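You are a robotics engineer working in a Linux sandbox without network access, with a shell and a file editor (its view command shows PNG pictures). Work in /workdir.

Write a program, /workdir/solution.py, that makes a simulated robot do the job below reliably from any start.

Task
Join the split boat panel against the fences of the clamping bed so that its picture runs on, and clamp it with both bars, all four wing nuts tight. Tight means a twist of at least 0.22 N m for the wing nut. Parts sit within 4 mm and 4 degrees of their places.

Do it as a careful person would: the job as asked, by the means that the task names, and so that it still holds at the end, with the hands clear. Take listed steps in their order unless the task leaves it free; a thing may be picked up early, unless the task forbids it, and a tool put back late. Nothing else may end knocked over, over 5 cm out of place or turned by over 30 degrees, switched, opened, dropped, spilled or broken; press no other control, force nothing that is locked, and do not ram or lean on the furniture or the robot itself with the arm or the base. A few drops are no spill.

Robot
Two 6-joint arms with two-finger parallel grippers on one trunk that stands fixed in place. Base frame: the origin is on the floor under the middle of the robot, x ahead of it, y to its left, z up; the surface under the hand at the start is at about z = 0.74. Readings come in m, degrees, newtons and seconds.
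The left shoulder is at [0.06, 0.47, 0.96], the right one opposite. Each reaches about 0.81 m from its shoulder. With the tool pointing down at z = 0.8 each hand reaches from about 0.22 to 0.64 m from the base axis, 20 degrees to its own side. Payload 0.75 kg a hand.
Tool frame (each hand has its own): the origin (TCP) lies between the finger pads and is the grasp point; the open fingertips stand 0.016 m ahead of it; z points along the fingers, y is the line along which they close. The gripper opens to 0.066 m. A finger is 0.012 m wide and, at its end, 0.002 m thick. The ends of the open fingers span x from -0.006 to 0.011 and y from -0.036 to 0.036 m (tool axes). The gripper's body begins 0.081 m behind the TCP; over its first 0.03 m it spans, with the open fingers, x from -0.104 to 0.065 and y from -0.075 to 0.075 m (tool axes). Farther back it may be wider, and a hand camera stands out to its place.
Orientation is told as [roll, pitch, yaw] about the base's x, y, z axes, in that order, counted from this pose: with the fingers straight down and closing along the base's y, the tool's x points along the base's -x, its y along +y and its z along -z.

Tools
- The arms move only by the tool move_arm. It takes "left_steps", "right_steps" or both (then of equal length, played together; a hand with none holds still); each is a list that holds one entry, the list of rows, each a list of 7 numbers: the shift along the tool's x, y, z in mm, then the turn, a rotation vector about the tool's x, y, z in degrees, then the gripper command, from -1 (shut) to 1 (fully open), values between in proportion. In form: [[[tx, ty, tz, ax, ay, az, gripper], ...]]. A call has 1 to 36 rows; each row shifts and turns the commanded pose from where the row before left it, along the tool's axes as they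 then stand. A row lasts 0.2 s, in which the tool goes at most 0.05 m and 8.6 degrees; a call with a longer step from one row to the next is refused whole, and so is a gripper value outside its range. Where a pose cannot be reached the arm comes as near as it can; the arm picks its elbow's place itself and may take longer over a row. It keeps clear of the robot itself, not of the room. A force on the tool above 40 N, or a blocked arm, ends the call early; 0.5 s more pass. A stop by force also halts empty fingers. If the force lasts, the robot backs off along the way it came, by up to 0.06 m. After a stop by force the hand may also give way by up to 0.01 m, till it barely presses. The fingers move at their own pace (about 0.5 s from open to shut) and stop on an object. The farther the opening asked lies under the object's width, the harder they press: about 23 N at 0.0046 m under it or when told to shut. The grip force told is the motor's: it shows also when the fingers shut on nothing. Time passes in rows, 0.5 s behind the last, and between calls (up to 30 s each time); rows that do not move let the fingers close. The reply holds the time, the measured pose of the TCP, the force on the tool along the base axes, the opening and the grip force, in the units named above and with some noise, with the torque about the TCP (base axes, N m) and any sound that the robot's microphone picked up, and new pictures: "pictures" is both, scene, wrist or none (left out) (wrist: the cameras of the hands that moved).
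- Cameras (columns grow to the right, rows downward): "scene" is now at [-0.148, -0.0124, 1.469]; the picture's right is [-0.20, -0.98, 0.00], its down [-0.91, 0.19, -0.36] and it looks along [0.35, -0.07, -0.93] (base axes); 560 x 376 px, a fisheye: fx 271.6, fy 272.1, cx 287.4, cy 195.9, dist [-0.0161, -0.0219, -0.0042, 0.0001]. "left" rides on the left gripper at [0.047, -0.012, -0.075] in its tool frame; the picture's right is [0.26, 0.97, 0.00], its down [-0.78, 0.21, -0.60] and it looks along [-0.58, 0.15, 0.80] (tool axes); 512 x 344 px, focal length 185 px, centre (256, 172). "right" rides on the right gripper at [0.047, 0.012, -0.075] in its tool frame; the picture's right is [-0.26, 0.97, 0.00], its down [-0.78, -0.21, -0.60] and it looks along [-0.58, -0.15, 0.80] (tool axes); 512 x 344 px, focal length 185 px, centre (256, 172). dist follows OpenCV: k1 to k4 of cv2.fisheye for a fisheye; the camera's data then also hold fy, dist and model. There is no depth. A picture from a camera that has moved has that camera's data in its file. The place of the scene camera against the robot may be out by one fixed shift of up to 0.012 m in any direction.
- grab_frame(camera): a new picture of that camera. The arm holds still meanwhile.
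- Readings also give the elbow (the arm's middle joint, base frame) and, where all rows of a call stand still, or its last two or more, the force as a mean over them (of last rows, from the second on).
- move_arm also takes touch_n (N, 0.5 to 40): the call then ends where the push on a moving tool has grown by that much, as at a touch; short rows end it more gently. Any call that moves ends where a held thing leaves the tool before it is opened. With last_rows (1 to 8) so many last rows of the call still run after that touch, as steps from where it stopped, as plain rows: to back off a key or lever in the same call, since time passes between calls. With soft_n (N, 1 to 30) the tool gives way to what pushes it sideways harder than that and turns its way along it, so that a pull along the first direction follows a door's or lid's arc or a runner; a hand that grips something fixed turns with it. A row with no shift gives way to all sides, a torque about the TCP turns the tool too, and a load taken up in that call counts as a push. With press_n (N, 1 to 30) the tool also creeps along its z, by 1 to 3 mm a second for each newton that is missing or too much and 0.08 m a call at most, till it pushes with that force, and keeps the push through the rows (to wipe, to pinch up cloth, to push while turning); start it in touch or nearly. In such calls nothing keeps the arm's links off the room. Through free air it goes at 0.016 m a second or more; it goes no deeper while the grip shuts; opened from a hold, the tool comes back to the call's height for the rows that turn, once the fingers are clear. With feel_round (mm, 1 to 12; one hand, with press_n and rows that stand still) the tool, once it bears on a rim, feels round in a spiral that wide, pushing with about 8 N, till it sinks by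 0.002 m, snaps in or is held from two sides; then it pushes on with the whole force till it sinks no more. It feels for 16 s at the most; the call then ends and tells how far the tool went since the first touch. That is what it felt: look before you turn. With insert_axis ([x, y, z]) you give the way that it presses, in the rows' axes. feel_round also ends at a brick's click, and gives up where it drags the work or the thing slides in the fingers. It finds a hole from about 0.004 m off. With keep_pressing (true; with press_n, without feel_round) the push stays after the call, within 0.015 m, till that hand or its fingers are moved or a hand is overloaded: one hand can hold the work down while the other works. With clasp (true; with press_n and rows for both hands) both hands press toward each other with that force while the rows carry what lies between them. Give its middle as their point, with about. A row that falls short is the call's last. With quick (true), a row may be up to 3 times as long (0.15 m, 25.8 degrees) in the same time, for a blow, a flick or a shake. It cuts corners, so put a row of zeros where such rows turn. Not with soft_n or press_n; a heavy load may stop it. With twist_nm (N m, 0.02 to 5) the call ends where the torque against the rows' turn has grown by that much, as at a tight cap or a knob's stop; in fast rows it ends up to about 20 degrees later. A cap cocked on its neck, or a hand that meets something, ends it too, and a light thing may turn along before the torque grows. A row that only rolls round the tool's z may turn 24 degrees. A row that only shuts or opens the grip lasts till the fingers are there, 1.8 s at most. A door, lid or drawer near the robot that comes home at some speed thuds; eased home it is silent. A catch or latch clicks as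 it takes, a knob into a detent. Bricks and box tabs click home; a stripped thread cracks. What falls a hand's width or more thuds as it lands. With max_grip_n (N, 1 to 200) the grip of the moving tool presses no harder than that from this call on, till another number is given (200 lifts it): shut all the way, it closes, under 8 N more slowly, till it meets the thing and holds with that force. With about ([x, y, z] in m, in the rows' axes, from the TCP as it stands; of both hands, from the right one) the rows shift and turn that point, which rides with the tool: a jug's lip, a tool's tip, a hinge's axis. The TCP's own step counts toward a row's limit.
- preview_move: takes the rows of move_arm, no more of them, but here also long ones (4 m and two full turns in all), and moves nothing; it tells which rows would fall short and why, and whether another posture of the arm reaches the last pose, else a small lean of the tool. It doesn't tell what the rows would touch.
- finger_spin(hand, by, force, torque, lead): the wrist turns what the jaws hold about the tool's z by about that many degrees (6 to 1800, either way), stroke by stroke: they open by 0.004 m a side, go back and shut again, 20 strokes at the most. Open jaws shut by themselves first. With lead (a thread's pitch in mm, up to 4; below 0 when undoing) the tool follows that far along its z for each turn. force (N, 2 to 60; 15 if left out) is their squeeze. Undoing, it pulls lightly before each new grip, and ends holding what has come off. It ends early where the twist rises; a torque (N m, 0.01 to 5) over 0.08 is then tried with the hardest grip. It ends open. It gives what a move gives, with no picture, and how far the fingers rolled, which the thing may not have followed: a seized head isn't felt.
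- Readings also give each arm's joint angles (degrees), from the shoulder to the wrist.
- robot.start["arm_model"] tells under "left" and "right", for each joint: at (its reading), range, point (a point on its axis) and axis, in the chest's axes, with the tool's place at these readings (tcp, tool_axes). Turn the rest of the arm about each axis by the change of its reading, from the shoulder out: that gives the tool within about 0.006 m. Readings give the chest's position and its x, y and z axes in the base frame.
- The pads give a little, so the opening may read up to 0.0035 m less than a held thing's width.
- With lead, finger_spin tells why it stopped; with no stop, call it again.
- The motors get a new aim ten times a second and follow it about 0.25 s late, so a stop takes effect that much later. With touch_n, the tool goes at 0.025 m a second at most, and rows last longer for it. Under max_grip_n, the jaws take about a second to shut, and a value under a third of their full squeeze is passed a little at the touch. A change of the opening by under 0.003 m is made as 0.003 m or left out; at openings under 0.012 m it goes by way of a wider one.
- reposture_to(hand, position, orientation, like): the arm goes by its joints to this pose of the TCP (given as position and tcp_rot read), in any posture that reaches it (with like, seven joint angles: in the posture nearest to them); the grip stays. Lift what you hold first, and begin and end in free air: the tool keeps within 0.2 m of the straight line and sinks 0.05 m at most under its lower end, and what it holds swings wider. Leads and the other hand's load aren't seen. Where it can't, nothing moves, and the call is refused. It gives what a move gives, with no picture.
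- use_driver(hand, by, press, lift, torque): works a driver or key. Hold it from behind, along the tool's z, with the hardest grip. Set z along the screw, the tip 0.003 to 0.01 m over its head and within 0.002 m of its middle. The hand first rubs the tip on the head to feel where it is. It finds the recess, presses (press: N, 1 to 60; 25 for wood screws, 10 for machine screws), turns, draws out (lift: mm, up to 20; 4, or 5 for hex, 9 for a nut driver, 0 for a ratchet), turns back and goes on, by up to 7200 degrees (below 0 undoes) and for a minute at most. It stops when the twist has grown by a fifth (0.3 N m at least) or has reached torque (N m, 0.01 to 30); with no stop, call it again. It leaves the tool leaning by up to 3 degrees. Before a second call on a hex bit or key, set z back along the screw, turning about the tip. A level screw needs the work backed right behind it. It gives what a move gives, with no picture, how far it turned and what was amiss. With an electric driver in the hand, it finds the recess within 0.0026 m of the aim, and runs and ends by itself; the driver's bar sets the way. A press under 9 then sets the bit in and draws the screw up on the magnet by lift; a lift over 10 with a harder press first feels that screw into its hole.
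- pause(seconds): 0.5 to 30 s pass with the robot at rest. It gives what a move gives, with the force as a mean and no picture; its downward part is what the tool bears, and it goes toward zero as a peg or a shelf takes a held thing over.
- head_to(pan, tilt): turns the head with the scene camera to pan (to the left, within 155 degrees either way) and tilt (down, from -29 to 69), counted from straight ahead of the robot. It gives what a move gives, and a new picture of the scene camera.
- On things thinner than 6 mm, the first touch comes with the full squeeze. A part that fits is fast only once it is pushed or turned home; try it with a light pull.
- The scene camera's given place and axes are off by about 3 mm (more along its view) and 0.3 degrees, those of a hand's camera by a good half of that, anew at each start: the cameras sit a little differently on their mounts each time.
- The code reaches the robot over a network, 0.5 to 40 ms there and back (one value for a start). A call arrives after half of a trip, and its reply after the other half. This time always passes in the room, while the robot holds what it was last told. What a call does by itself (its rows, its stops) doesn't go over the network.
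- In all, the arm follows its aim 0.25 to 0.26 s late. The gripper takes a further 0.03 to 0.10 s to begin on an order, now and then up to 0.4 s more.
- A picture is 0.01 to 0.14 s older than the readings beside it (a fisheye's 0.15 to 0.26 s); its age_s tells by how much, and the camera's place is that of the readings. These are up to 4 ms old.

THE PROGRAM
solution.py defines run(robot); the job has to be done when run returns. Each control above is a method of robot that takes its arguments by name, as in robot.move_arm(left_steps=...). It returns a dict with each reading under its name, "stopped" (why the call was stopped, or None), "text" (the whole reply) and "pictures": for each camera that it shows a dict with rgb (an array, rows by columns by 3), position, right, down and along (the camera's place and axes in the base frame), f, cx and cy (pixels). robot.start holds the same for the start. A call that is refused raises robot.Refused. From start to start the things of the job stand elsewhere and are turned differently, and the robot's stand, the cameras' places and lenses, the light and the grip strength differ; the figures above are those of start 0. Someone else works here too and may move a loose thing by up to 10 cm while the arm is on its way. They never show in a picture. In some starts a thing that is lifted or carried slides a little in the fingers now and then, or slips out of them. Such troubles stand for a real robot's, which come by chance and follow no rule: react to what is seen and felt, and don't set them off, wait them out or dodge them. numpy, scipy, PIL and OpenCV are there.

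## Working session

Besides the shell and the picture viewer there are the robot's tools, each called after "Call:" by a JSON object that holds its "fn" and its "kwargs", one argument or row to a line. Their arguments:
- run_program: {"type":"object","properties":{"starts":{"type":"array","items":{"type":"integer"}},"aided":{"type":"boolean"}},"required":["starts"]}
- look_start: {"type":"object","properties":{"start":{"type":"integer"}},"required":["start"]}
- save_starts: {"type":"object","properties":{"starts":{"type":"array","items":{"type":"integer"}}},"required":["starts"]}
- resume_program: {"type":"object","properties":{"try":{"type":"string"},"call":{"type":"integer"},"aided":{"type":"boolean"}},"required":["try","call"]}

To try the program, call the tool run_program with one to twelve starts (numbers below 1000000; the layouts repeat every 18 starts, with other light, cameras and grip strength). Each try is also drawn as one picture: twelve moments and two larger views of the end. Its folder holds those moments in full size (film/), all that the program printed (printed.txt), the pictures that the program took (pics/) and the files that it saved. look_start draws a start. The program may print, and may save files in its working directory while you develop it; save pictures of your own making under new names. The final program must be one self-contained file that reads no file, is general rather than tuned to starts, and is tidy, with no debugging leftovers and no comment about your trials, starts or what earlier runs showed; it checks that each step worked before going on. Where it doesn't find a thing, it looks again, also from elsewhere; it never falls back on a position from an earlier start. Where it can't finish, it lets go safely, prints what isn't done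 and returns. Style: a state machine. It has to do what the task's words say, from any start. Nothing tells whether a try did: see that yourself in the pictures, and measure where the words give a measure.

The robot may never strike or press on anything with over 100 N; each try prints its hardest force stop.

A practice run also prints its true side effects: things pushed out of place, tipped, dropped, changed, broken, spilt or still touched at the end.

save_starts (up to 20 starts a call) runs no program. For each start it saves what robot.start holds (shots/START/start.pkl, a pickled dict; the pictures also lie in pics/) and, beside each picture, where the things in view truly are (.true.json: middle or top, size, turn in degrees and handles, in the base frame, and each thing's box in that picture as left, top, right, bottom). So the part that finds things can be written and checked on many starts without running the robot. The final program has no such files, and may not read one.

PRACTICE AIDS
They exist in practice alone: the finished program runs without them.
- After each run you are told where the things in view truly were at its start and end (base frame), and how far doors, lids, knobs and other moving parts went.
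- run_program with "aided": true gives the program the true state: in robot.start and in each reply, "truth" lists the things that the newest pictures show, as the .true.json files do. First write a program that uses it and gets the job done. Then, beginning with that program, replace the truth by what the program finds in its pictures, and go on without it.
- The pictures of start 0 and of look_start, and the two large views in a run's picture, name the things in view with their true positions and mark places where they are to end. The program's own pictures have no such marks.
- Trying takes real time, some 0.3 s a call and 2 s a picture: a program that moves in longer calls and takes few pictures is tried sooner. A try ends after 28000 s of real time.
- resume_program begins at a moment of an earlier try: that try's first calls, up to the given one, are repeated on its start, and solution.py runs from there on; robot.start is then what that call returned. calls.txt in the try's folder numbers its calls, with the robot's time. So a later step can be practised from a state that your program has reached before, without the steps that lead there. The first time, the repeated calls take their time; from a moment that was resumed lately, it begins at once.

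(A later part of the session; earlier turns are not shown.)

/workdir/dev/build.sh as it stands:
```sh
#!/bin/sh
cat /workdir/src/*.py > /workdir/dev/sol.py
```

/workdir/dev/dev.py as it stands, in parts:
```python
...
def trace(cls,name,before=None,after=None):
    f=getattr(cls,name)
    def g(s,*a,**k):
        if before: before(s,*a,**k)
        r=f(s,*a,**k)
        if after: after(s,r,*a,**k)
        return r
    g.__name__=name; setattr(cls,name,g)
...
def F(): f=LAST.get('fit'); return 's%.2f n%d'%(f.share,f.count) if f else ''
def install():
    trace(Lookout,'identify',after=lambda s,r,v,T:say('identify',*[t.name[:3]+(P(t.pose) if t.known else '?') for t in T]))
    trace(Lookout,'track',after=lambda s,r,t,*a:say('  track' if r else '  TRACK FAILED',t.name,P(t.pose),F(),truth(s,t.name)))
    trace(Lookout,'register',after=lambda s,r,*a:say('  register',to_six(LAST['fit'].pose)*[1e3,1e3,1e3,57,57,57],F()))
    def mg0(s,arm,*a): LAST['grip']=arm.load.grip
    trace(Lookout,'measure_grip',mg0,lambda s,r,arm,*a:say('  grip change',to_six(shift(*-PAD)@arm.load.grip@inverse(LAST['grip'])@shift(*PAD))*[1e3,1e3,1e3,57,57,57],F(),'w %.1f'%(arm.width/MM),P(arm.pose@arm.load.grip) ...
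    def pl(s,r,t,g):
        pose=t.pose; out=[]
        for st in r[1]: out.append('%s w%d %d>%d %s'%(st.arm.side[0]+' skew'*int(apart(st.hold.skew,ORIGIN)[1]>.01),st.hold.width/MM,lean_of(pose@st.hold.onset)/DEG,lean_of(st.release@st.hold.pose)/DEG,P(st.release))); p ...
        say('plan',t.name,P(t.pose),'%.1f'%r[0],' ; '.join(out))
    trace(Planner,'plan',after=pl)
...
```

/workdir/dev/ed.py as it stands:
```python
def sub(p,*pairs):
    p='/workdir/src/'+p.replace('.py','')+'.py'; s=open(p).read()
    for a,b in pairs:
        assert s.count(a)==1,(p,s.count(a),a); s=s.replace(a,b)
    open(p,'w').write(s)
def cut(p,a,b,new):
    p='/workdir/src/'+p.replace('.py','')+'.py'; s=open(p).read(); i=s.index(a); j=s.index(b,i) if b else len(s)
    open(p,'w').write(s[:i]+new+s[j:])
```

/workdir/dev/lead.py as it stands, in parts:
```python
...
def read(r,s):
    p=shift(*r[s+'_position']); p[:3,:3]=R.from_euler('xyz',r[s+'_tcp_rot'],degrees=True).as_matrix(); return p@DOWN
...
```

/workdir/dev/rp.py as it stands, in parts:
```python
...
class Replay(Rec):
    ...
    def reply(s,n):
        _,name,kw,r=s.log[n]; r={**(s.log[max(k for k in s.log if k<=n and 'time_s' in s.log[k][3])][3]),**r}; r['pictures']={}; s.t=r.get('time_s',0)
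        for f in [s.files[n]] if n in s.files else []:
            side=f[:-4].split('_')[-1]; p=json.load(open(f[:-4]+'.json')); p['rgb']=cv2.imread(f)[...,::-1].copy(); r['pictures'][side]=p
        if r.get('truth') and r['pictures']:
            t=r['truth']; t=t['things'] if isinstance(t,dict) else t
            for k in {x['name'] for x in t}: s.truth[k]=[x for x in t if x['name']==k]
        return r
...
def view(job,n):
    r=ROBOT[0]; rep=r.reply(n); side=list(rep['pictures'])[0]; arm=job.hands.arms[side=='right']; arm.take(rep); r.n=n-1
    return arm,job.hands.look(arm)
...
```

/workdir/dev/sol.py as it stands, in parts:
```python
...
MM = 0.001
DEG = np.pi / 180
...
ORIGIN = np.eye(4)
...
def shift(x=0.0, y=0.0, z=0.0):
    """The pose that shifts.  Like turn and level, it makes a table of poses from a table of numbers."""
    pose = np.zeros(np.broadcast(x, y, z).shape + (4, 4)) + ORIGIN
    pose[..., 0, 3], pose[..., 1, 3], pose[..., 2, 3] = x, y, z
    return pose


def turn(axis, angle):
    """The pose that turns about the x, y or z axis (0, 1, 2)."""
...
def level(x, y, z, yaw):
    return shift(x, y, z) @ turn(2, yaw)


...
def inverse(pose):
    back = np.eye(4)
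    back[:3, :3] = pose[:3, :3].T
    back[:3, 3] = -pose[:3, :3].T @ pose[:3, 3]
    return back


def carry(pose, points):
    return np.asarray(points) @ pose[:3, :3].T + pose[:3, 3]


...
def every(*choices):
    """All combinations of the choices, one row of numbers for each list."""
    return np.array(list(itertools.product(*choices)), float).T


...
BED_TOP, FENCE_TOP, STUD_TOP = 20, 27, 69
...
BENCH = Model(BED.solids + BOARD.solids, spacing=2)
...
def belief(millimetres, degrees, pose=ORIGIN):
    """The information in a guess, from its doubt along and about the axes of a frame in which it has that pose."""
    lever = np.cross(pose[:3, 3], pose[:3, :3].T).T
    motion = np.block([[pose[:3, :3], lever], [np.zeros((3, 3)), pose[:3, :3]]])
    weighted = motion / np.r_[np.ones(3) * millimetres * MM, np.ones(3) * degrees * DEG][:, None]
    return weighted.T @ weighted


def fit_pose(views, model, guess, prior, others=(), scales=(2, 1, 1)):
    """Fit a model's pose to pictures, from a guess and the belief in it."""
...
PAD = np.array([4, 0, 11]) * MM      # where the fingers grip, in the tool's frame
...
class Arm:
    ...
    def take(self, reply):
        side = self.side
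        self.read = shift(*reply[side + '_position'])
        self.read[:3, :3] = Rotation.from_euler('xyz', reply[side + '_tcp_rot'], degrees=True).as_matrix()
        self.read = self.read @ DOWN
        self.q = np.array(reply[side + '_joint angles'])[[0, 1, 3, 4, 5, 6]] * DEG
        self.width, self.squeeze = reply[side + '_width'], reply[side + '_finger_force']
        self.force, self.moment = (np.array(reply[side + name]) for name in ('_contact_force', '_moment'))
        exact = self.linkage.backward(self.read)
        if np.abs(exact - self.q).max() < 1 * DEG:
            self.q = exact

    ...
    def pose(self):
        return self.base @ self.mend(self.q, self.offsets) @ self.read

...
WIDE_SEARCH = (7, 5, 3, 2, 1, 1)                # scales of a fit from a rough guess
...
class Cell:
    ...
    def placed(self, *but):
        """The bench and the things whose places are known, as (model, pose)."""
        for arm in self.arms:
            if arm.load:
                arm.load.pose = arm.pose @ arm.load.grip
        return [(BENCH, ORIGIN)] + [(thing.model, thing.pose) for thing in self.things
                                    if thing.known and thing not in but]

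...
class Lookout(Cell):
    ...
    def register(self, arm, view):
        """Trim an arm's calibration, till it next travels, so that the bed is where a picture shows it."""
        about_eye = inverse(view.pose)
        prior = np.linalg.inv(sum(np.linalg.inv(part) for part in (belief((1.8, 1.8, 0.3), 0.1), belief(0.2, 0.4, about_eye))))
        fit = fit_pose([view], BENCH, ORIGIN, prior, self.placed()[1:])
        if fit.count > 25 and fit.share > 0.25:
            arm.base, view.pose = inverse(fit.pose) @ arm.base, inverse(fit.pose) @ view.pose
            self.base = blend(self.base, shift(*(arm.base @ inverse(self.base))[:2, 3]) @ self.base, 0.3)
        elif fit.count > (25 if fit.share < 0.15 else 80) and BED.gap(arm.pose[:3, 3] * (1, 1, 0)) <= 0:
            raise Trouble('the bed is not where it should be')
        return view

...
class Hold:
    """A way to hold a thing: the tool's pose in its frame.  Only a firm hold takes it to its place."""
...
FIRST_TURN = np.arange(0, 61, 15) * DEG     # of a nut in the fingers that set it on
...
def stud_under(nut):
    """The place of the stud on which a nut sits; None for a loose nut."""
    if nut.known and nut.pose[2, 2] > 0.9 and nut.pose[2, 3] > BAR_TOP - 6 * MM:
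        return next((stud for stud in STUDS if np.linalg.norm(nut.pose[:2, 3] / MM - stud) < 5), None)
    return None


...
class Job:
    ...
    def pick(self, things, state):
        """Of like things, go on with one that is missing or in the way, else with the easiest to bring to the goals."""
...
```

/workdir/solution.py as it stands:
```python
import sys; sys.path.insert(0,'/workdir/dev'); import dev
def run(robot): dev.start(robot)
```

```bash
cd /workdir; cat src/30_vision.py src/32_search.py src/34_find.py | cut -c1-170; sed -n 68,82p src/55_keep.py
```

```text
# -------------------------------------------------------------------------------------- vision

TONE_MIX = np.array([[1 / 3, 1.2, -1.66], [1 / 3, -1.2, 2.66], [1 / 3, 0, -1]], np.float32)
TONE_DOUBT = np.array([0.4, 0.09, 0.06], np.float32)


class View:
    """A picture with its camera's pose.  `free` marks the pixels that the fingers leave free."""

    def __init__(self, picture):
        self.rgb = np.asarray(picture['rgb'])
        self.pose = frame([picture['right'], picture['down'], picture['along']], picture['position'])
        self.focal = np.array([picture['f'], picture.get('fy', picture['f'])])
        self.centre = np.array([picture['cx'], picture['cy']])
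        self.fisheye = picture.get('dist')
        self.free = np.ones(self.rgb.shape[:2], bool)
        self.tint = np.zeros(3, np.float32)

    def pixels(self, local):
        """Where points given in the camera's frame show."""
        flat = local[..., :2] / np.maximum(local[..., 2:], 1e-3)
        if self.fisheye is not None:
            radius = np.linalg.norm(flat, axis=-1, keepdims=True) + 1e-9
            angle = np.arctan(radius)
            flat = flat / radius * angle * np.polyval(np.r_[np.flip(self.fisheye), 1], angle ** 2)
        return flat * self.focal + self.centre

    def project(self, points):
        return self.pixels(carry(inverse(self.pose), points))

    def rays(self, pixels):
        flat = (pixels.reshape(-1, 2) - self.centre) / self.focal
        return unit(np.c_[flat, np.ones(len(flat))]) @ self.pose[:3, :3].T

    def shows(self, pixels):
        height, width = self.free.shape
        column, row = np.moveaxis(np.clip(pixels, -1, width).astype(int), -1, 0)
        inside = (column > 0) & (column < width - 1) & (row > 0) & (row < height - 1)
        return inside & self.free[row * inside, column * inside]

    def blurred(self, blur):
        return cv2.GaussianBlur(self.rgb.astype(np.float32), (0, 0), blur)

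    def sample(self, pixels, blur):
        """The colours at a table of pixels."""
        where = np.clip(pixels - 0.5, -9, 999).astype(np.float32)
        return cv2.remap(self.blurred(blur), where[..., 0], where[..., 1], cv2.INTER_LINEAR)

    def tones(self, pixels, blur=0.6):
        """The tones at a table of pixels, without the picture's own light and colour cast."""
        return tone(self.sample(pixels, blur)) - self.tint


def tone(colours):
    """Brightness, redness and yellowness, on a scale on which light and colour cast only add.

    The yellowness is nil for grey and for plain wood, high for brass and low for the dark bars.
    """
    return np.log(colours + 14.0) @ TONE_MIX


def changes(colours, cues):
    """How the tones change along short lines of colours."""
    return np.diff(colours, axis=-2) / (colours.mean(-2, keepdims=True) + 14) @ TONE_MIX @ cues


@dataclass
class Edges:
    """Points on a model's edges, and the lines in one picture on which they were seen."""
    points: np.ndarray
    crosswise: np.ndarray
    pixels: np.ndarray
    normals: np.ndarray
    quality: np.ndarray

    def misfit(self, view, relative):
        """Each point's distance in pixels from its line, and how that changes with the model's pose."""
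        local = carry(relative, self.points)
        error = np.sum((view.pixels(local) - self.pixels) * self.normals, 1)
        pull = np.c_[self.normals, -np.sum(self.normals * local[:, :2], 1) / local[:, 2]]
        pull = pull * (view.focal[0] / local[:, 2:]) @ relative[:3, :3]
        return error, np.c_[pull, np.cross(self.points, pull)]


def find_edges(view, model, pose, others, scale, reach=6):
    """Look for a model's edges within reach * scale pixels of where they should show.

    The colours across each edge are worked out from the models and slid along the picture's.
    """
    origin = view.pose[:3, 3]
    points = carry(pose, model.points)
    sight = points - origin
    facing = np.einsum('nkj,nj->nk', model.faces, unit(sight) @ pose[:3, :3]) < 0
    pixels = view.project(points)
    along = view.project(points + model.tangents @ pose[:3, :3].T * model.steps[:, None]) - pixels
    wanted = facing.any(1) & ~(model.smooth & facing.all(1)) & (sight @ view.pose[:3, 2] > 0.02)
    wanted &= view.shows(pixels) & (model.ranks < np.linalg.norm(along, axis=1) / (2.5 * scale))
    placed = [(model, pose), *others]
    kept = np.flatnonzero(wanted)
    kept = kept[cast(placed, origin, unit(sight[kept]))[0] > np.linalg.norm(sight[kept], axis=1) - 1.5 * MM]
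    along = unit(along[kept])
    normals = along[:, ::-1] * (-1, 1)

    def across(count):
        steps = (np.arange(count) - (count - 1) / 2) * 0.5 * scale
        return pixels[kept, None] + steps[:, None] * normals[:, None]

    clear = view.shows(across(14)[:, [0, -1]]).all(1)
    kept, along, normals = kept[clear], along[clear], normals[clear]
    if not len(kept):
        return Edges(np.zeros((0, 3)), np.zeros(0, bool), np.zeros((0, 2)), np.zeros((0, 2)), np.zeros(0))
    drawn = cast(placed, origin, view.rays(across(20)))[1].reshape(len(kept), 20, 3)
    drawn = changes(cv2.GaussianBlur(drawn, (7, 1), 1.5)[:, 2:-2], model.cues)
    line = across(16 + 4 * reach)
    blur = 0.55 * scale
    seen = sum(view.sample(line + k * scale * along[:, None], blur) for k in (-1, 0, 1)) / 3
    seen = changes(np.lib.stride_tricks.sliding_window_view(seen, 16, axis=1).swapaxes(2, 3), model.cues)
    window = np.hanning(19)[2:-2]
    strength = np.einsum('nkc,nkc,k->cn', drawn, drawn, window)[..., None]
    match = np.einsum('nkc,nskc,k->cns', drawn, seen, window)
    if model.shiny:
        match = np.hypot(match[0] / np.sqrt(strength[0] + 2e-4), match[2].clip(0) / np.sqrt(strength[2] + 2e-4))
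    else:
        match = match.sum(0) / np.sqrt(strength.sum(0) + 1e-3)
    match /= np.sqrt(np.einsum('nskc,nskc,k->ns', seen, seen, window) + 1e-3)
    slides = np.arange(-2 * reach, 2 * reach + 1)
    best = np.clip((match - 0.15 * (slides / (2 * reach)) ** 2).argmax(1), 1, 4 * reach - 1)
    before, peak, after = (match[np.arange(len(kept)), best + k] for k in (-1, 0, 1))
    slide = slides[best] + np.clip(0.5 * (before - after) / np.minimum(before - 2 * peak + after, -1e-6), -1, 1)
    plain = strength.sum((0, 2)) > 2e-3
    columns = (model.points[kept], np.abs(model.tangents[kept, 0]) < 0.9,
               pixels[kept] + normals * (0.5 * scale * slide)[:, None], normals, np.clip((peak - 0.45) / 0.35, 0, 1))
    return Edges(*(column[plain] for column in columns))


@dataclass
class Fit:
    """A fitted pose, the share and number of edge points that bear it out, and its information."""
    pose: np.ndarray
    share: float
    count: float
    ends: float     # the share of those edges alone that run across the thing's length
    information: np.ndarray
    worth: float = 0.0


def belief(millimetres, degrees, pose=ORIGIN):
    """The information in a guess, from its doubt along and about the axes of a frame in which it has that pose."""
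    lever = np.cross(pose[:3, 3], pose[:3, :3].T).T
    motion = np.block([[pose[:3, :3], lever], [np.zeros((3, 3)), pose[:3, :3]]])
    weighted = motion / np.r_[np.ones(3) * millimetres * MM, np.ones(3) * degrees * DEG][:, None]
    return weighted.T @ weighted


def fit_pose(views, model, guess, prior, others=(), scales=(2, 1, 1)):
    """Fit a model's pose to pictures, from a guess and the belief in it."""
    pose = guess
    for number, scale in enumerate(scales):
        reach = 6 if number < len(scales) - 1 else 3
        found = [(view, find_edges(view, model, pose, others, scale, reach)) for view in views]
        quality = np.concatenate([edges.quality for _, edges in found])
        for tolerance in np.array([4, 3, 2, 1.5, 1, 0.7, 0.7]) * scale:
            parts = [edges.misfit(view, inverse(view.pose) @ pose) for view, edges in found]
            error, slope = (np.concatenate(part) for part in zip(*parts))
            weight = quality / (1 + (error / tolerance) ** 2) ** 2
            information = slope.T @ (slope * weight[:, None]) / (1.5 * scale) ** 2
            pull = slope.T @ (error * weight) / (1.5 * scale) ** 2 + prior @ to_six(inverse(guess) @ pose)
            pose = pose @ to_pose(-np.linalg.solve(information + prior, pull))
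    good = quality * (np.abs(error) < 1.2 * scales[-1])
    across = good[np.concatenate([edges.crosswise for _, edges in found])]
    return Fit(pose, good.sum() / max(len(good), 1), good.sum(), (across.sum() + 1) / (len(across) + 2), information)


class Chart:
    """A level plane as pictures show it from above, in cells laid out along a frame's x and y."""

    def __init__(self, views, plane, reach, cell):
        self.plane, self.cell = plane, cell
        self.spots = np.stack(np.meshgrid(*(np.arange(-r, r, cell) for r in reach), [0], indexing='ij'), -1)[:, :, 0]
        self.points = carry(plane, self.spots)
        self.tones = np.zeros(self.points.shape, np.float32)
        self.best = np.zeros(self.points.shape[:2])
        for view in views:
            sight = self.points - view.pose[:3, 3]
            pixels = view.project(self.points)
            worth = -sight[..., 2] / np.sum(sight ** 2, -1) * view.shows(pixels) * (sight @ view.pose[:3, 2] > 0.02)
            better = worth > self.best
            self.best[better] = worth[better]
            self.tones[better] = view.tones(pixels)[better]

    def unlike(self, tones):
        """How little each cell looks like a colour, from 0 to 1."""
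        doubt = TONE_DOUBT + np.linalg.norm(tones[..., 1:], axis=-1, keepdims=True) * np.array([0, 0.12, 0.15])
        distance = np.sum(((self.tones - tones) / doubt) ** 2, -1)
        return (distance / (distance + 4)).astype(np.float32)

    def correlate(self, placed, reach, yaws):
        """Where the fine detail is most like that around the origin of placed models: (score, pose)."""
        def detail(tones):
            mixed = np.float32(tones * (1, 4, 2))
            return mixed - cv2.GaussianBlur(mixed, (0, 0), 6)

        spots, seen = Chart([], ORIGIN, reach, self.cell).spots, detail(self.tones)
        drawings = [cv2.GaussianBlur(from_above(placed, carry(turn(2, -yaw), spots))[1], (0, 0), 0.8) for yaw in yaws]
        scores = np.array([cv2.matchTemplate(seen, detail(tone(drawn)), cv2.TM_CCOEFF_NORMED) for drawn in drawings])
        k, i, j = np.unravel_index(scores.argmax(), scores.shape)
        return scores.max(), self.plane @ level(*(self.spots[i, j] - spots[0, 0]), yaws[k])

    def match(self, model, stance, ground, yaws, count):
        """The best places of a model against the costs of what else may lie there: (score, pose)."""
        half = int(np.linalg.norm(carry(stance, model.corners)[:, :2], axis=1).max() / self.cell) + 1
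        steps = np.arange(-half, half + 1) * self.cell
        below = np.stack(np.meshgrid(steps, steps, [-9.0], indexing='ij'), -1).reshape(-1, 3)
        _, colours, which = cast([(model, stance)], 9 * Z, unit(below))
        kinds, kind = np.unique(colours.round(), axis=0, return_inverse=True)
        kind = np.where(which < 0, -1, kind.ravel()).reshape(len(steps), -1)
        area = np.sum(kind >= 0)
        layers = [((kind == k).astype(np.float32) / area, np.where(self.best > 0, ground - self.unlike(tone(colour)), -0.4))
                  for k, colour in enumerate(kinds) if np.sum(kind == k) > 0.02 * area]
        scores = []
        for yaw in yaws:
            turning = cv2.getRotationMatrix2D((half, half), yaw / DEG, 1)
            scores.append(sum(cv2.filter2D(gain, -1, cv2.warpAffine(shape, turning, shape.shape))
                              for shape, gain in layers))
        scores, found = np.array(scores), []
        for _ in range(count):
            k, i, j = np.unravel_index(scores.argmax(), scores.shape)
            found.append((scores[k, i, j], self.plane @ level(*self.spots[i, j], yaws[k])))
            near = np.linalg.norm(self.spots - self.spots[i, j], axis=-1) < 0.45 * half * self.cell
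            scores[np.abs(wrap(yaws - yaws[k]))[:, None, None] < np.where(near, 40 * DEG, 0)] = -1
        return found


SEARCHED = (0.33, 0.6)      # how far from the bed's middle things are looked for
SCATTER = np.r_[np.eye(3), -np.eye(3)] * 12 * MM
NUT_OFFSETS = every(range(-15, 16, 3), range(-15, 16, 3), (-6, -3, 0, 3, 6)).T * MM     # from the centre of a blob of brass


def brassiness(tones):
    """How much tones look like brass, from 0 to 1."""
    bright, red, yellow = np.moveaxis(tones, -1, 0)
    glare = np.maximum(bright - 4.9, 0)
    return np.clip((yellow + 0.1 * glare - 0.08) / 0.12, 0, 1) * np.clip((red + 0.5 * glare + 0.02) / 0.06, 0, 1)


def brass_before(tones, behind):
    """The brassiness in front of other colours.  On the panel's yellow sky only what is yellower counts."""
    ground = tone(behind)
    return brassiness(tones - ground * (0, 0, 0.9) * (brassiness(ground) > 0.3)[..., None])


class Patch:
    """A small window of a picture, square to the line of sight to a point: where it shows brass or glare."""
    CELL, HALF = 2 * MM, 20

    def __init__(self, view, point, others):
        self.eye = view.pose[:3, 3]
        sight = unit(point - self.eye)
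        across = unit(np.cross(sight, view.pose[:3, 1]))
        self.axes = np.array([across, np.cross(sight, across)])
        self.grid = np.stack(np.meshgrid(*[np.arange(-self.HALF, self.HALF + 1)] * 2, indexing='ij'), -1)
        points = point + self.grid @ self.axes * self.CELL
        pixels = view.project(points)
        depth, behind, which = cast(others, self.eye, unit(points - self.eye).reshape(-1, 3))
        hidden = depth < np.linalg.norm(point - self.eye) - 25 * MM
        hidden |= np.isin(which, [k for k, (model, _) in enumerate(others) if model is NUT])
        self.shown = view.shows(pixels) & ~hidden.reshape(pixels.shape[:2])
        tones, behind = view.tones(pixels), behind.reshape(points.shape)
        glare = (tones[..., 0] - np.maximum(tone(behind)[..., 0], 4.72) - 0.38) / 0.1
        self.brass = np.maximum(brass_before(tones, behind), glare.clip(0, 1)) * self.shown
        self.point = point

    def blob(self):
        """Keep the blob nearest the middle; the point of the window at its centre."""
        count, labels = cv2.connectedComponents(cv2.dilate(np.uint8(self.brass > 0.5), np.ones((2, 2), np.uint8)))
        nearness = np.bincount(labels.ravel(), (self.brass * np.exp(-np.sum(self.grid ** 2, -1) / 100)).ravel())
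        self.brass = self.brass * (labels == 1 + nearness[1:].argmax()) if count > 1 else self.brass
        return self.point + np.tensordot(self.brass, self.grid) / (self.brass.sum() + 1e-6) @ self.axes * self.CELL

    def cells(self, offsets):
        return np.round(offsets @ np.float32(self.axes.T / self.CELL)).astype(np.int16)

    def overlap(self, clouds, offsets):
        """For each cloud of points at each offset from the middle: its outline's intersection over union with the brass."""
        cells = np.clip(self.cells(clouds), -self.HALF, self.HALF) + self.HALF
        drawn = np.zeros((len(clouds), *self.shown.shape), np.float32)
        drawn[np.arange(len(clouds))[:, None], cells[..., 0], cells[..., 1]] = 1
        both, area = (np.tensordot(drawn, np.stack([np.roll(layer, -step, (0, 1)) for step in self.cells(offsets)], -1))
                      for layer in np.float32([self.brass, self.shown]))
        return both / (area + self.brass.sum() - both + 1e-3)


@functools.cache
def nut_attitudes():
    """Attitudes of a nut about its middle, spread evenly, and a cloud of points inside it in each."""
    grid = np.stack(np.meshgrid(*(np.arange(a, b, 1.4 * MM) for a, b in zip(NUT.low, NUT.high))), -1).reshape(-1, 3)
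    gaps = NUT.gap(grid)
    cloud = grid[(gaps < -0.6 * MM) & (gaps > -2 * MM)] - NUT_MIDDLE
    poses = [turn(2, yaw) @ turn(0, tilt * DEG) @ turn(2, spin * DEG)
             for tilt in range(0, 181, 18) for spin in range(0, 180, 18)
             for yaw in np.linspace(0, 2 * np.pi, 1 + int(20 * np.sin(tilt * DEG)), endpoint=False)]
    return np.array(poses), np.array([carry(pose, cloud) for pose in poses], np.float32)


def facing_views(views, points, most=3):
    """The nearest pictures that show most of these points, newest first among equals."""
    def shown(view):
        ahead = (points - view.pose[:3, 3]) @ view.pose[:3, 2] > 0.02
        return np.mean(view.shows(view.project(points)) & ahead)

    worth = [shown(view) ** 3 / np.linalg.norm(view.pose[:3, 3] - points.mean(0)) for view in views]
    return [views[k] for k in np.argsort(worth)[::-1][:most] if worth[k] > 0.4]


def from_above(placed, points):
    """The height and the colour of what lies topmost at each point; the table where nothing does."""
    depth, colours, _ = cast(placed, 50 * Z, unit(points.reshape(-1, 3) - 50 * Z))
    heights = 50 + unit(points.reshape(-1, 3) - 50 * Z)[:, 2] * depth
    return np.maximum(heights, -BOARD_DROP * MM).reshape(points.shape[:-1]), colours.reshape(points.shape)


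def unrest(model, pose, others):
    """How far a thing at that pose would float in the air or stick in the others."""
    points = np.r_[model.skin, model.skin * 0.2 + (model.low + model.high) * 0.4]
    return abs(clearance(carry(pose, points), [*others, (TABLE, ORIGIN)]))


def nut_spots(views, others):
    """Points at which the pictures show a blob of brass, the most likely first."""
    spots = []
    for view in views:
        chart, eye = Chart([view], shift(z=6 * MM), SEARCHED, 2.5 * MM), view.pose[:3, 3]
        brass = np.float32(brassiness(chart.tones) * (chart.best > 0))
        brass[brass > 0] = brass_before(chart.tones[brass > 0], cast(others, eye, unit(chart.points[brass > 0] - eye))[1])
        score = cv2.GaussianBlur(brass, (0, 0), 3.5) - cv2.blur(brass, (31, 31))
        peaks = (score == cv2.dilate(score, np.ones((13, 13), np.uint8))) & (score > 0.15)
        for point, worth in zip(chart.points[peaks], score[peaks] * chart.best[peaks]):
            depth = min(np.linalg.norm(point - eye), cast(others, eye, unit(point - eye)[None])[0][0] - 6 * MM)
            if SURROUNDS.gap(point + 20 * MM * Z) > -10 * MM:
                spots.append((worth, eye + unit(point - eye) * depth))
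    found = []
    for _, point in sorted(spots, key=lambda spot: -spot[0]):
        if all(np.linalg.norm(point - other) > 25 * MM for other in found):
            found.append(point)
    return found


def fit_nut(views, point, others):
    """Fits of a nut that lies near a point, whatever its attitude."""
    views = facing_views(views, point + SCATTER)
    if not views:
        return []
    for _ in range(2):
        patches = [Patch(view, point, others) for view in views]
        matrix = np.diag([0.01, 0.01, 0.05])
        target = matrix @ np.r_[point[:2], from_above(others, point)[0] + 10 * MM]
        for patch in patches:
            middle = patch.blob()
            across = patch.axes.T @ patch.axes * min(1, patch.brass.sum() / 60)
            matrix, target = matrix + across, target + across @ middle
        point = np.linalg.solve(matrix, target)
    attitudes, clouds = nut_attitudes()
    middles = point + NUT_OFFSETS
    scores = np.mean([patch.overlap(clouds, middles - patch.point) for patch in patches], 0)
    fits = []
    while len(fits) < (4 if any(fit.worth > 1.3 for fit in fits) else 12) and scores.max() > 0.25:
        k, m = np.unravel_index(scores.argmax(), scores.shape)
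        x, y, z = np.sum(attitudes[:, :3, :3] * attitudes[k, :3, :3], 1).T
        scores[np.ix_(np.abs(x + y) + z > 2.7, np.linalg.norm(middles - middles[m], axis=1) < 8 * MM)] = 0
        fit = fit_pose(views, NUT, shift(*middles[m]) @ attitudes[k] @ shift(*-NUT_MIDDLE),
                       belief(4, 14), others, (1.4, 1, 1))
        middle, cloud = carry(fit.pose, [NUT_MIDDLE]), clouds[:1] @ fit.pose[:3, :3].T
        likeness = np.mean([patch.overlap(cloud, middle - patch.point) for patch in patches])
        fit.worth = fit.share + likeness - unrest(NUT, fit.pose, others) / (30 * MM)
        fits.append(fit)
    return fits


def rested(model, place, stance, others):
    """The poses in which a long thing would come to rest if it were let down at a level place."""
    corners = carry(stance, model.corners)
    spots = np.c_[every(*np.linspace(corners.min(0), corners.max(0), 9).T[:2]).T, np.zeros(81)]
    heights = from_above(others, carry(place, spots))[0]
    planes = [linprog((0, middle, 1), -(spots + Z), -heights, bounds=(None, None)).x for middle in (-6 * MM, 6 * MM)]
    return [place @ shift(z=height - place[2, 3]) @ turn(1, -np.arctan(along)) @ turn(0, np.arctan(across))
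            @ shift(z=-corners[:, 2].min()) @ stance for along, across, height in np.unique(np.round(planes, 3), axis=0)]


def fit_near(views, model, guess, prior, others):
    """A long thing's fit to those pictures that show its guessed pose best; None if none does."""
    if near := facing_views(views, carry(guess, model.skin[::20]), 4):
        fit = fit_pose(near, model, guess, prior, others, (3, 2, 1, 1))
        return replace(fit, worth=(fit.share + fit.ends) / 2)
    return None


def fit_long(views, model, others):
    """Fits of a piece or a bar where it may lie.  A bar may also lie on its side, or be on a pair of studs."""
    chart = Chart(views, shift(z=17 * MM), SEARCHED, 3 * MM)
    colours = BOARD_GREY, TABLE_WOOD, TABLE_GREEN, from_above(others, chart.points)[1]
    ground = np.min([chart.unlike(tone(np.float32(colour))) for colour in colours], 0).clip(0, 0.8)
    ground[SURROUNDS.gap(chart.points) < -20 * MM] = 0
    yaws = np.arange(0, 180 if model is BAR else 360, 6) * DEG
    fits = []
    for stance in turn(0, [0, np.pi / 2] if model is BAR else [0]):
        for likeness, place in chart.match(model, stance, ground, yaws, 5):
            for guess in rested(model, place, stance, others) if likeness > -0.18 else ():
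                if fit := fit_near(views, model, guess, belief(8, (8, 3, 5)), others):
                    fits.append(replace(fit, worth=fit.worth + likeness - unrest(model, fit.pose, others) / (30 * MM)))
    for seat in BAR_SEATS.values() if model is BAR else ():
        if (fit := fit_near(views, BAR, seat, belief(2, 1), others)) and fit.share > 0.6:
            fits.append(fit)
    return fits


        thing.known = False
        self.identify(views, [thing])
        thing.close = thing.known and not wary

    def search(self, thing):
        """Find a thing again: first around where it was last, then everywhere."""
        for offset in np.array([(0, 0, 0), (70, -90, 0), (-60, 70, 0)]) * MM:
            if thing.pose is not None:
                self.inspect(thing, 0.24, 3, wary=True)
            if not thing.known:
                self.survey([thing], offset=offset)
            if thing.known:
                return
        raise Trouble(f'the {thing.name} is not to be seen')
```

```bash
cd /workdir; sed -i '1i # ------------------------------------------------------------------------------ finding things\n' src/32_search.py; head -5 src/32_search.py; sh dev/build.sh; awk 'length>122{print FILENAME": "FNR": "length": "$0}' dev/sol.py | cut -c1-170; cat > /tmp/un.py <<'E'
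import ast,re,collections
s=open('/workdir/dev/sol.py').read(); t=ast.parse(s)
words=collections.Counter(re.findall(r'[A-Za-z_]\w*',s))
for n in ast.walk(t):
    if isinstance(n,(ast.FunctionDef,ast.ClassDef)) and words[n.name]<2: print('unused',n.name)
    if isinstance(n,ast.Name) and isinstance(n.ctx,ast.Store) and words[n.id]<2: print('unused',n.id)
    if isinstance(n,ast.Attribute) and isinstance(n.ctx,ast.Store) and len(re.findall(r'\.'+n.attr+r'\b',s))<2: print('attr',n.attr)
print(re.findall(r'.*(?:open\(|print\(|truth|pickle|np\.load|imread).*',s))
E
python3 - < /tmp/un.py
```

```text
# ------------------------------------------------------------------------------ finding things

class Chart:
    """A level plane as pictures show it from above, in cells laid out along a frame's x and y."""

dev/sol.py: 606: 124:         layers = [((kind == k).astype(np.float32) / area, np.where(self.best > 0, ground - self.unlike(tone(colour)), -0.4))
dev/sol.py: 624: 124: NUT_OFFSETS = every(range(-15, 16, 3), range(-15, 16, 3), (-6, -3, 0, 3, 6)).T * MM     # from the centre of a blob of brass
dev/sol.py: 672: 124:         """For each cloud of points at each offset from the middle: its outline's intersection over union with the brass."""
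dev/sol.py: 1449: 127:         prior = np.linalg.inv(sum(np.linalg.inv(part) for part in (belief((1.8, 1.8, 0.3), 0.1), belief(0.2, 0.4, about_eye))))
dev/sol.py: 1471: 123:             fits = [fit_pose([view], BENCH, ORIGIN, belief((20, 20, 1), (0.3, 0.3, 4)), self.placed()[1:], WIDE_SEARCH[k:])
dev/sol.py: 1535: 123:         return [Hold(place @ turn(1, np.pi - lean * DEG) @ turn(2, flip) @ shift(*-PAD - back * MM * Z), width, cost, firm)
dev/sol.py: 1587: 123:             poses = [place @ shift(z=top - carry(stance, model.corners)[:, 2].min()) @ stance for stance in turn(0, tilts)]
dev/sol.py: 2197: 125:                 self.goals = [(level(x * MM, y * MM, STUD_TOP * MM, yaw * DEG - FIRST_TURN), 0) for yaw in range(0, 360, 15)]
attr squeeze
attr force
["                print(f'Trouble: {trouble}.')", "        print('Not done: ' + '; '.join(lacks) + '.' if lacks else 'The panel is joined and clamped.')"]
```

```bash
cd /workdir/dev; cat > /tmp/e.py <<'E'
from ed import *
sub('40_arm',
("""        self.width, self.squeeze = reply[side + '_width'], reply[side + '_finger_force']
        self.force, self.moment = (np.array(reply[side + name]) for name in ('_contact_force', '_moment'))
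""","""        self.width, self.moment = reply[side + '_width'], np.array(reply[side + '_moment'])
"""))
sub('32_search',
("""        layers = [((kind == k).astype(np.float32) / area, np.where(""","""        layers = [(np.float32(kind == k) / area, np.where("""))
sub('34_find',
("""NUT_OFFSETS = every(range(-15, 16, 3), range(-15, 16, 3), (-6, -3, 0, 3, 6)).T * MM     # from the centre of a blob of brass""",
"""NUT_OFFSETS = every(range(-15, 16, 3), range(-15, 16, 3), (-6, -3, 0, 3, 6)).T * MM     # from a blob of brass"""),
('''"""For each cloud of points at each offset from the middle: its outline's intersection over union with the brass."""''',
'''"""How well the outline of each cloud of points, at each offset from the middle, agrees with the brass."""'''))
sub('55_keep',
("""        about_eye = inverse(view.pose)
        prior = np.linalg.inv(sum(np.linalg.inv(part) for part in (belief((1.8, 1.8, 0.3), 0.1), belief(0.2, 0.4, about_eye))))
""","""        of_bed, of_eye = belief((1.8, 1.8, 0.3), 0.1), belief(0.2, 0.4, inverse(view.pose))
        prior = np.linalg.inv(np.linalg.inv(of_bed) + np.linalg.inv(of_eye))
"""),
("""            fits = [fit_pose([view], BENCH, ORIGIN, belief((20, 20, 1), (0.3, 0.3, 4)), self.placed()[1:], WIDE_SEARCH[k:])
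                    for k in range(4)]
""","""            prior = belief((20, 20, 1), (0.3, 0.3, 4))
            fits = [fit_pose([view], BENCH, ORIGIN, prior, self.placed()[1:], WIDE_SEARCH[k:]) for k in range(4)]
"""))
sub('60_plan',
("""        return [Hold(place @ turn(1, np.pi - lean * DEG) @ turn(2, flip) @ shift(*-PAD - back * MM * Z), width, cost, firm)
""","""        pad = shift(*-PAD - back * MM * Z)
        return [Hold(place @ turn(1, np.pi - lean * DEG) @ turn(2, flip) @ pad, width, cost, firm)
"""),
("""            poses = [place @ shift(z=top - carry(stance, model.corners)[:, 2].min()) @ stance for stance in turn(0, tilts)]
""","""            poses = [place @ shift(z=top - carry(stance, model.corners)[:, 2].min()) @ stance
                     for stance in turn(0, tilts)]
"""))
sub('90_job',
("""                self.goals = [(level(x * MM, y * MM, STUD_TOP * MM, yaw * DEG - FIRST_TURN), 0) for yaw in range(0, 360, 15)]
                loose = [nut for nut in self.nuts if not stud_under(nut)]
                return self.pick([nut for nut in loose if not nut.known or nut.pose[1, 3] * y > 0] or loose, self.put_nut)
""","""                self.goals = [(level(x * MM, y * MM, STUD_TOP * MM, yaw * DEG - FIRST_TURN), 0)
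                              for yaw in range(0, 360, 15)]
                loose = [nut for nut in self.nuts if not stud_under(nut)]
                on_that_side = [nut for nut in loose if not nut.known or nut.pose[1, 3] * y > 0]
                return self.pick(on_that_side or loose, self.put_nut)
"""))
s=open('dev.py').read()
s=s.replace("def install():\n","def install():\n    trace(Arm,'take',after=lambda s,r,reply:setattr(s,'force',np.array(reply[s.side+'_contact_force'])))\n")
open('dev.py','w').write(s)
E
python3 - < /tmp/e.py; cd ..; sh dev/build.sh; cp dev/sol.py solution.py; python3 -c "
import solution, numpy as np
k=np.array([[1,2],[2,2]]); a=np.sum(k>=0); print((np.float32(k==2)/a).dtype, ((k==2).astype(np.float32)/a).dtype)"; grep -n "\.force\|\.squeeze" solution.py
```

```text
float64 float64
```

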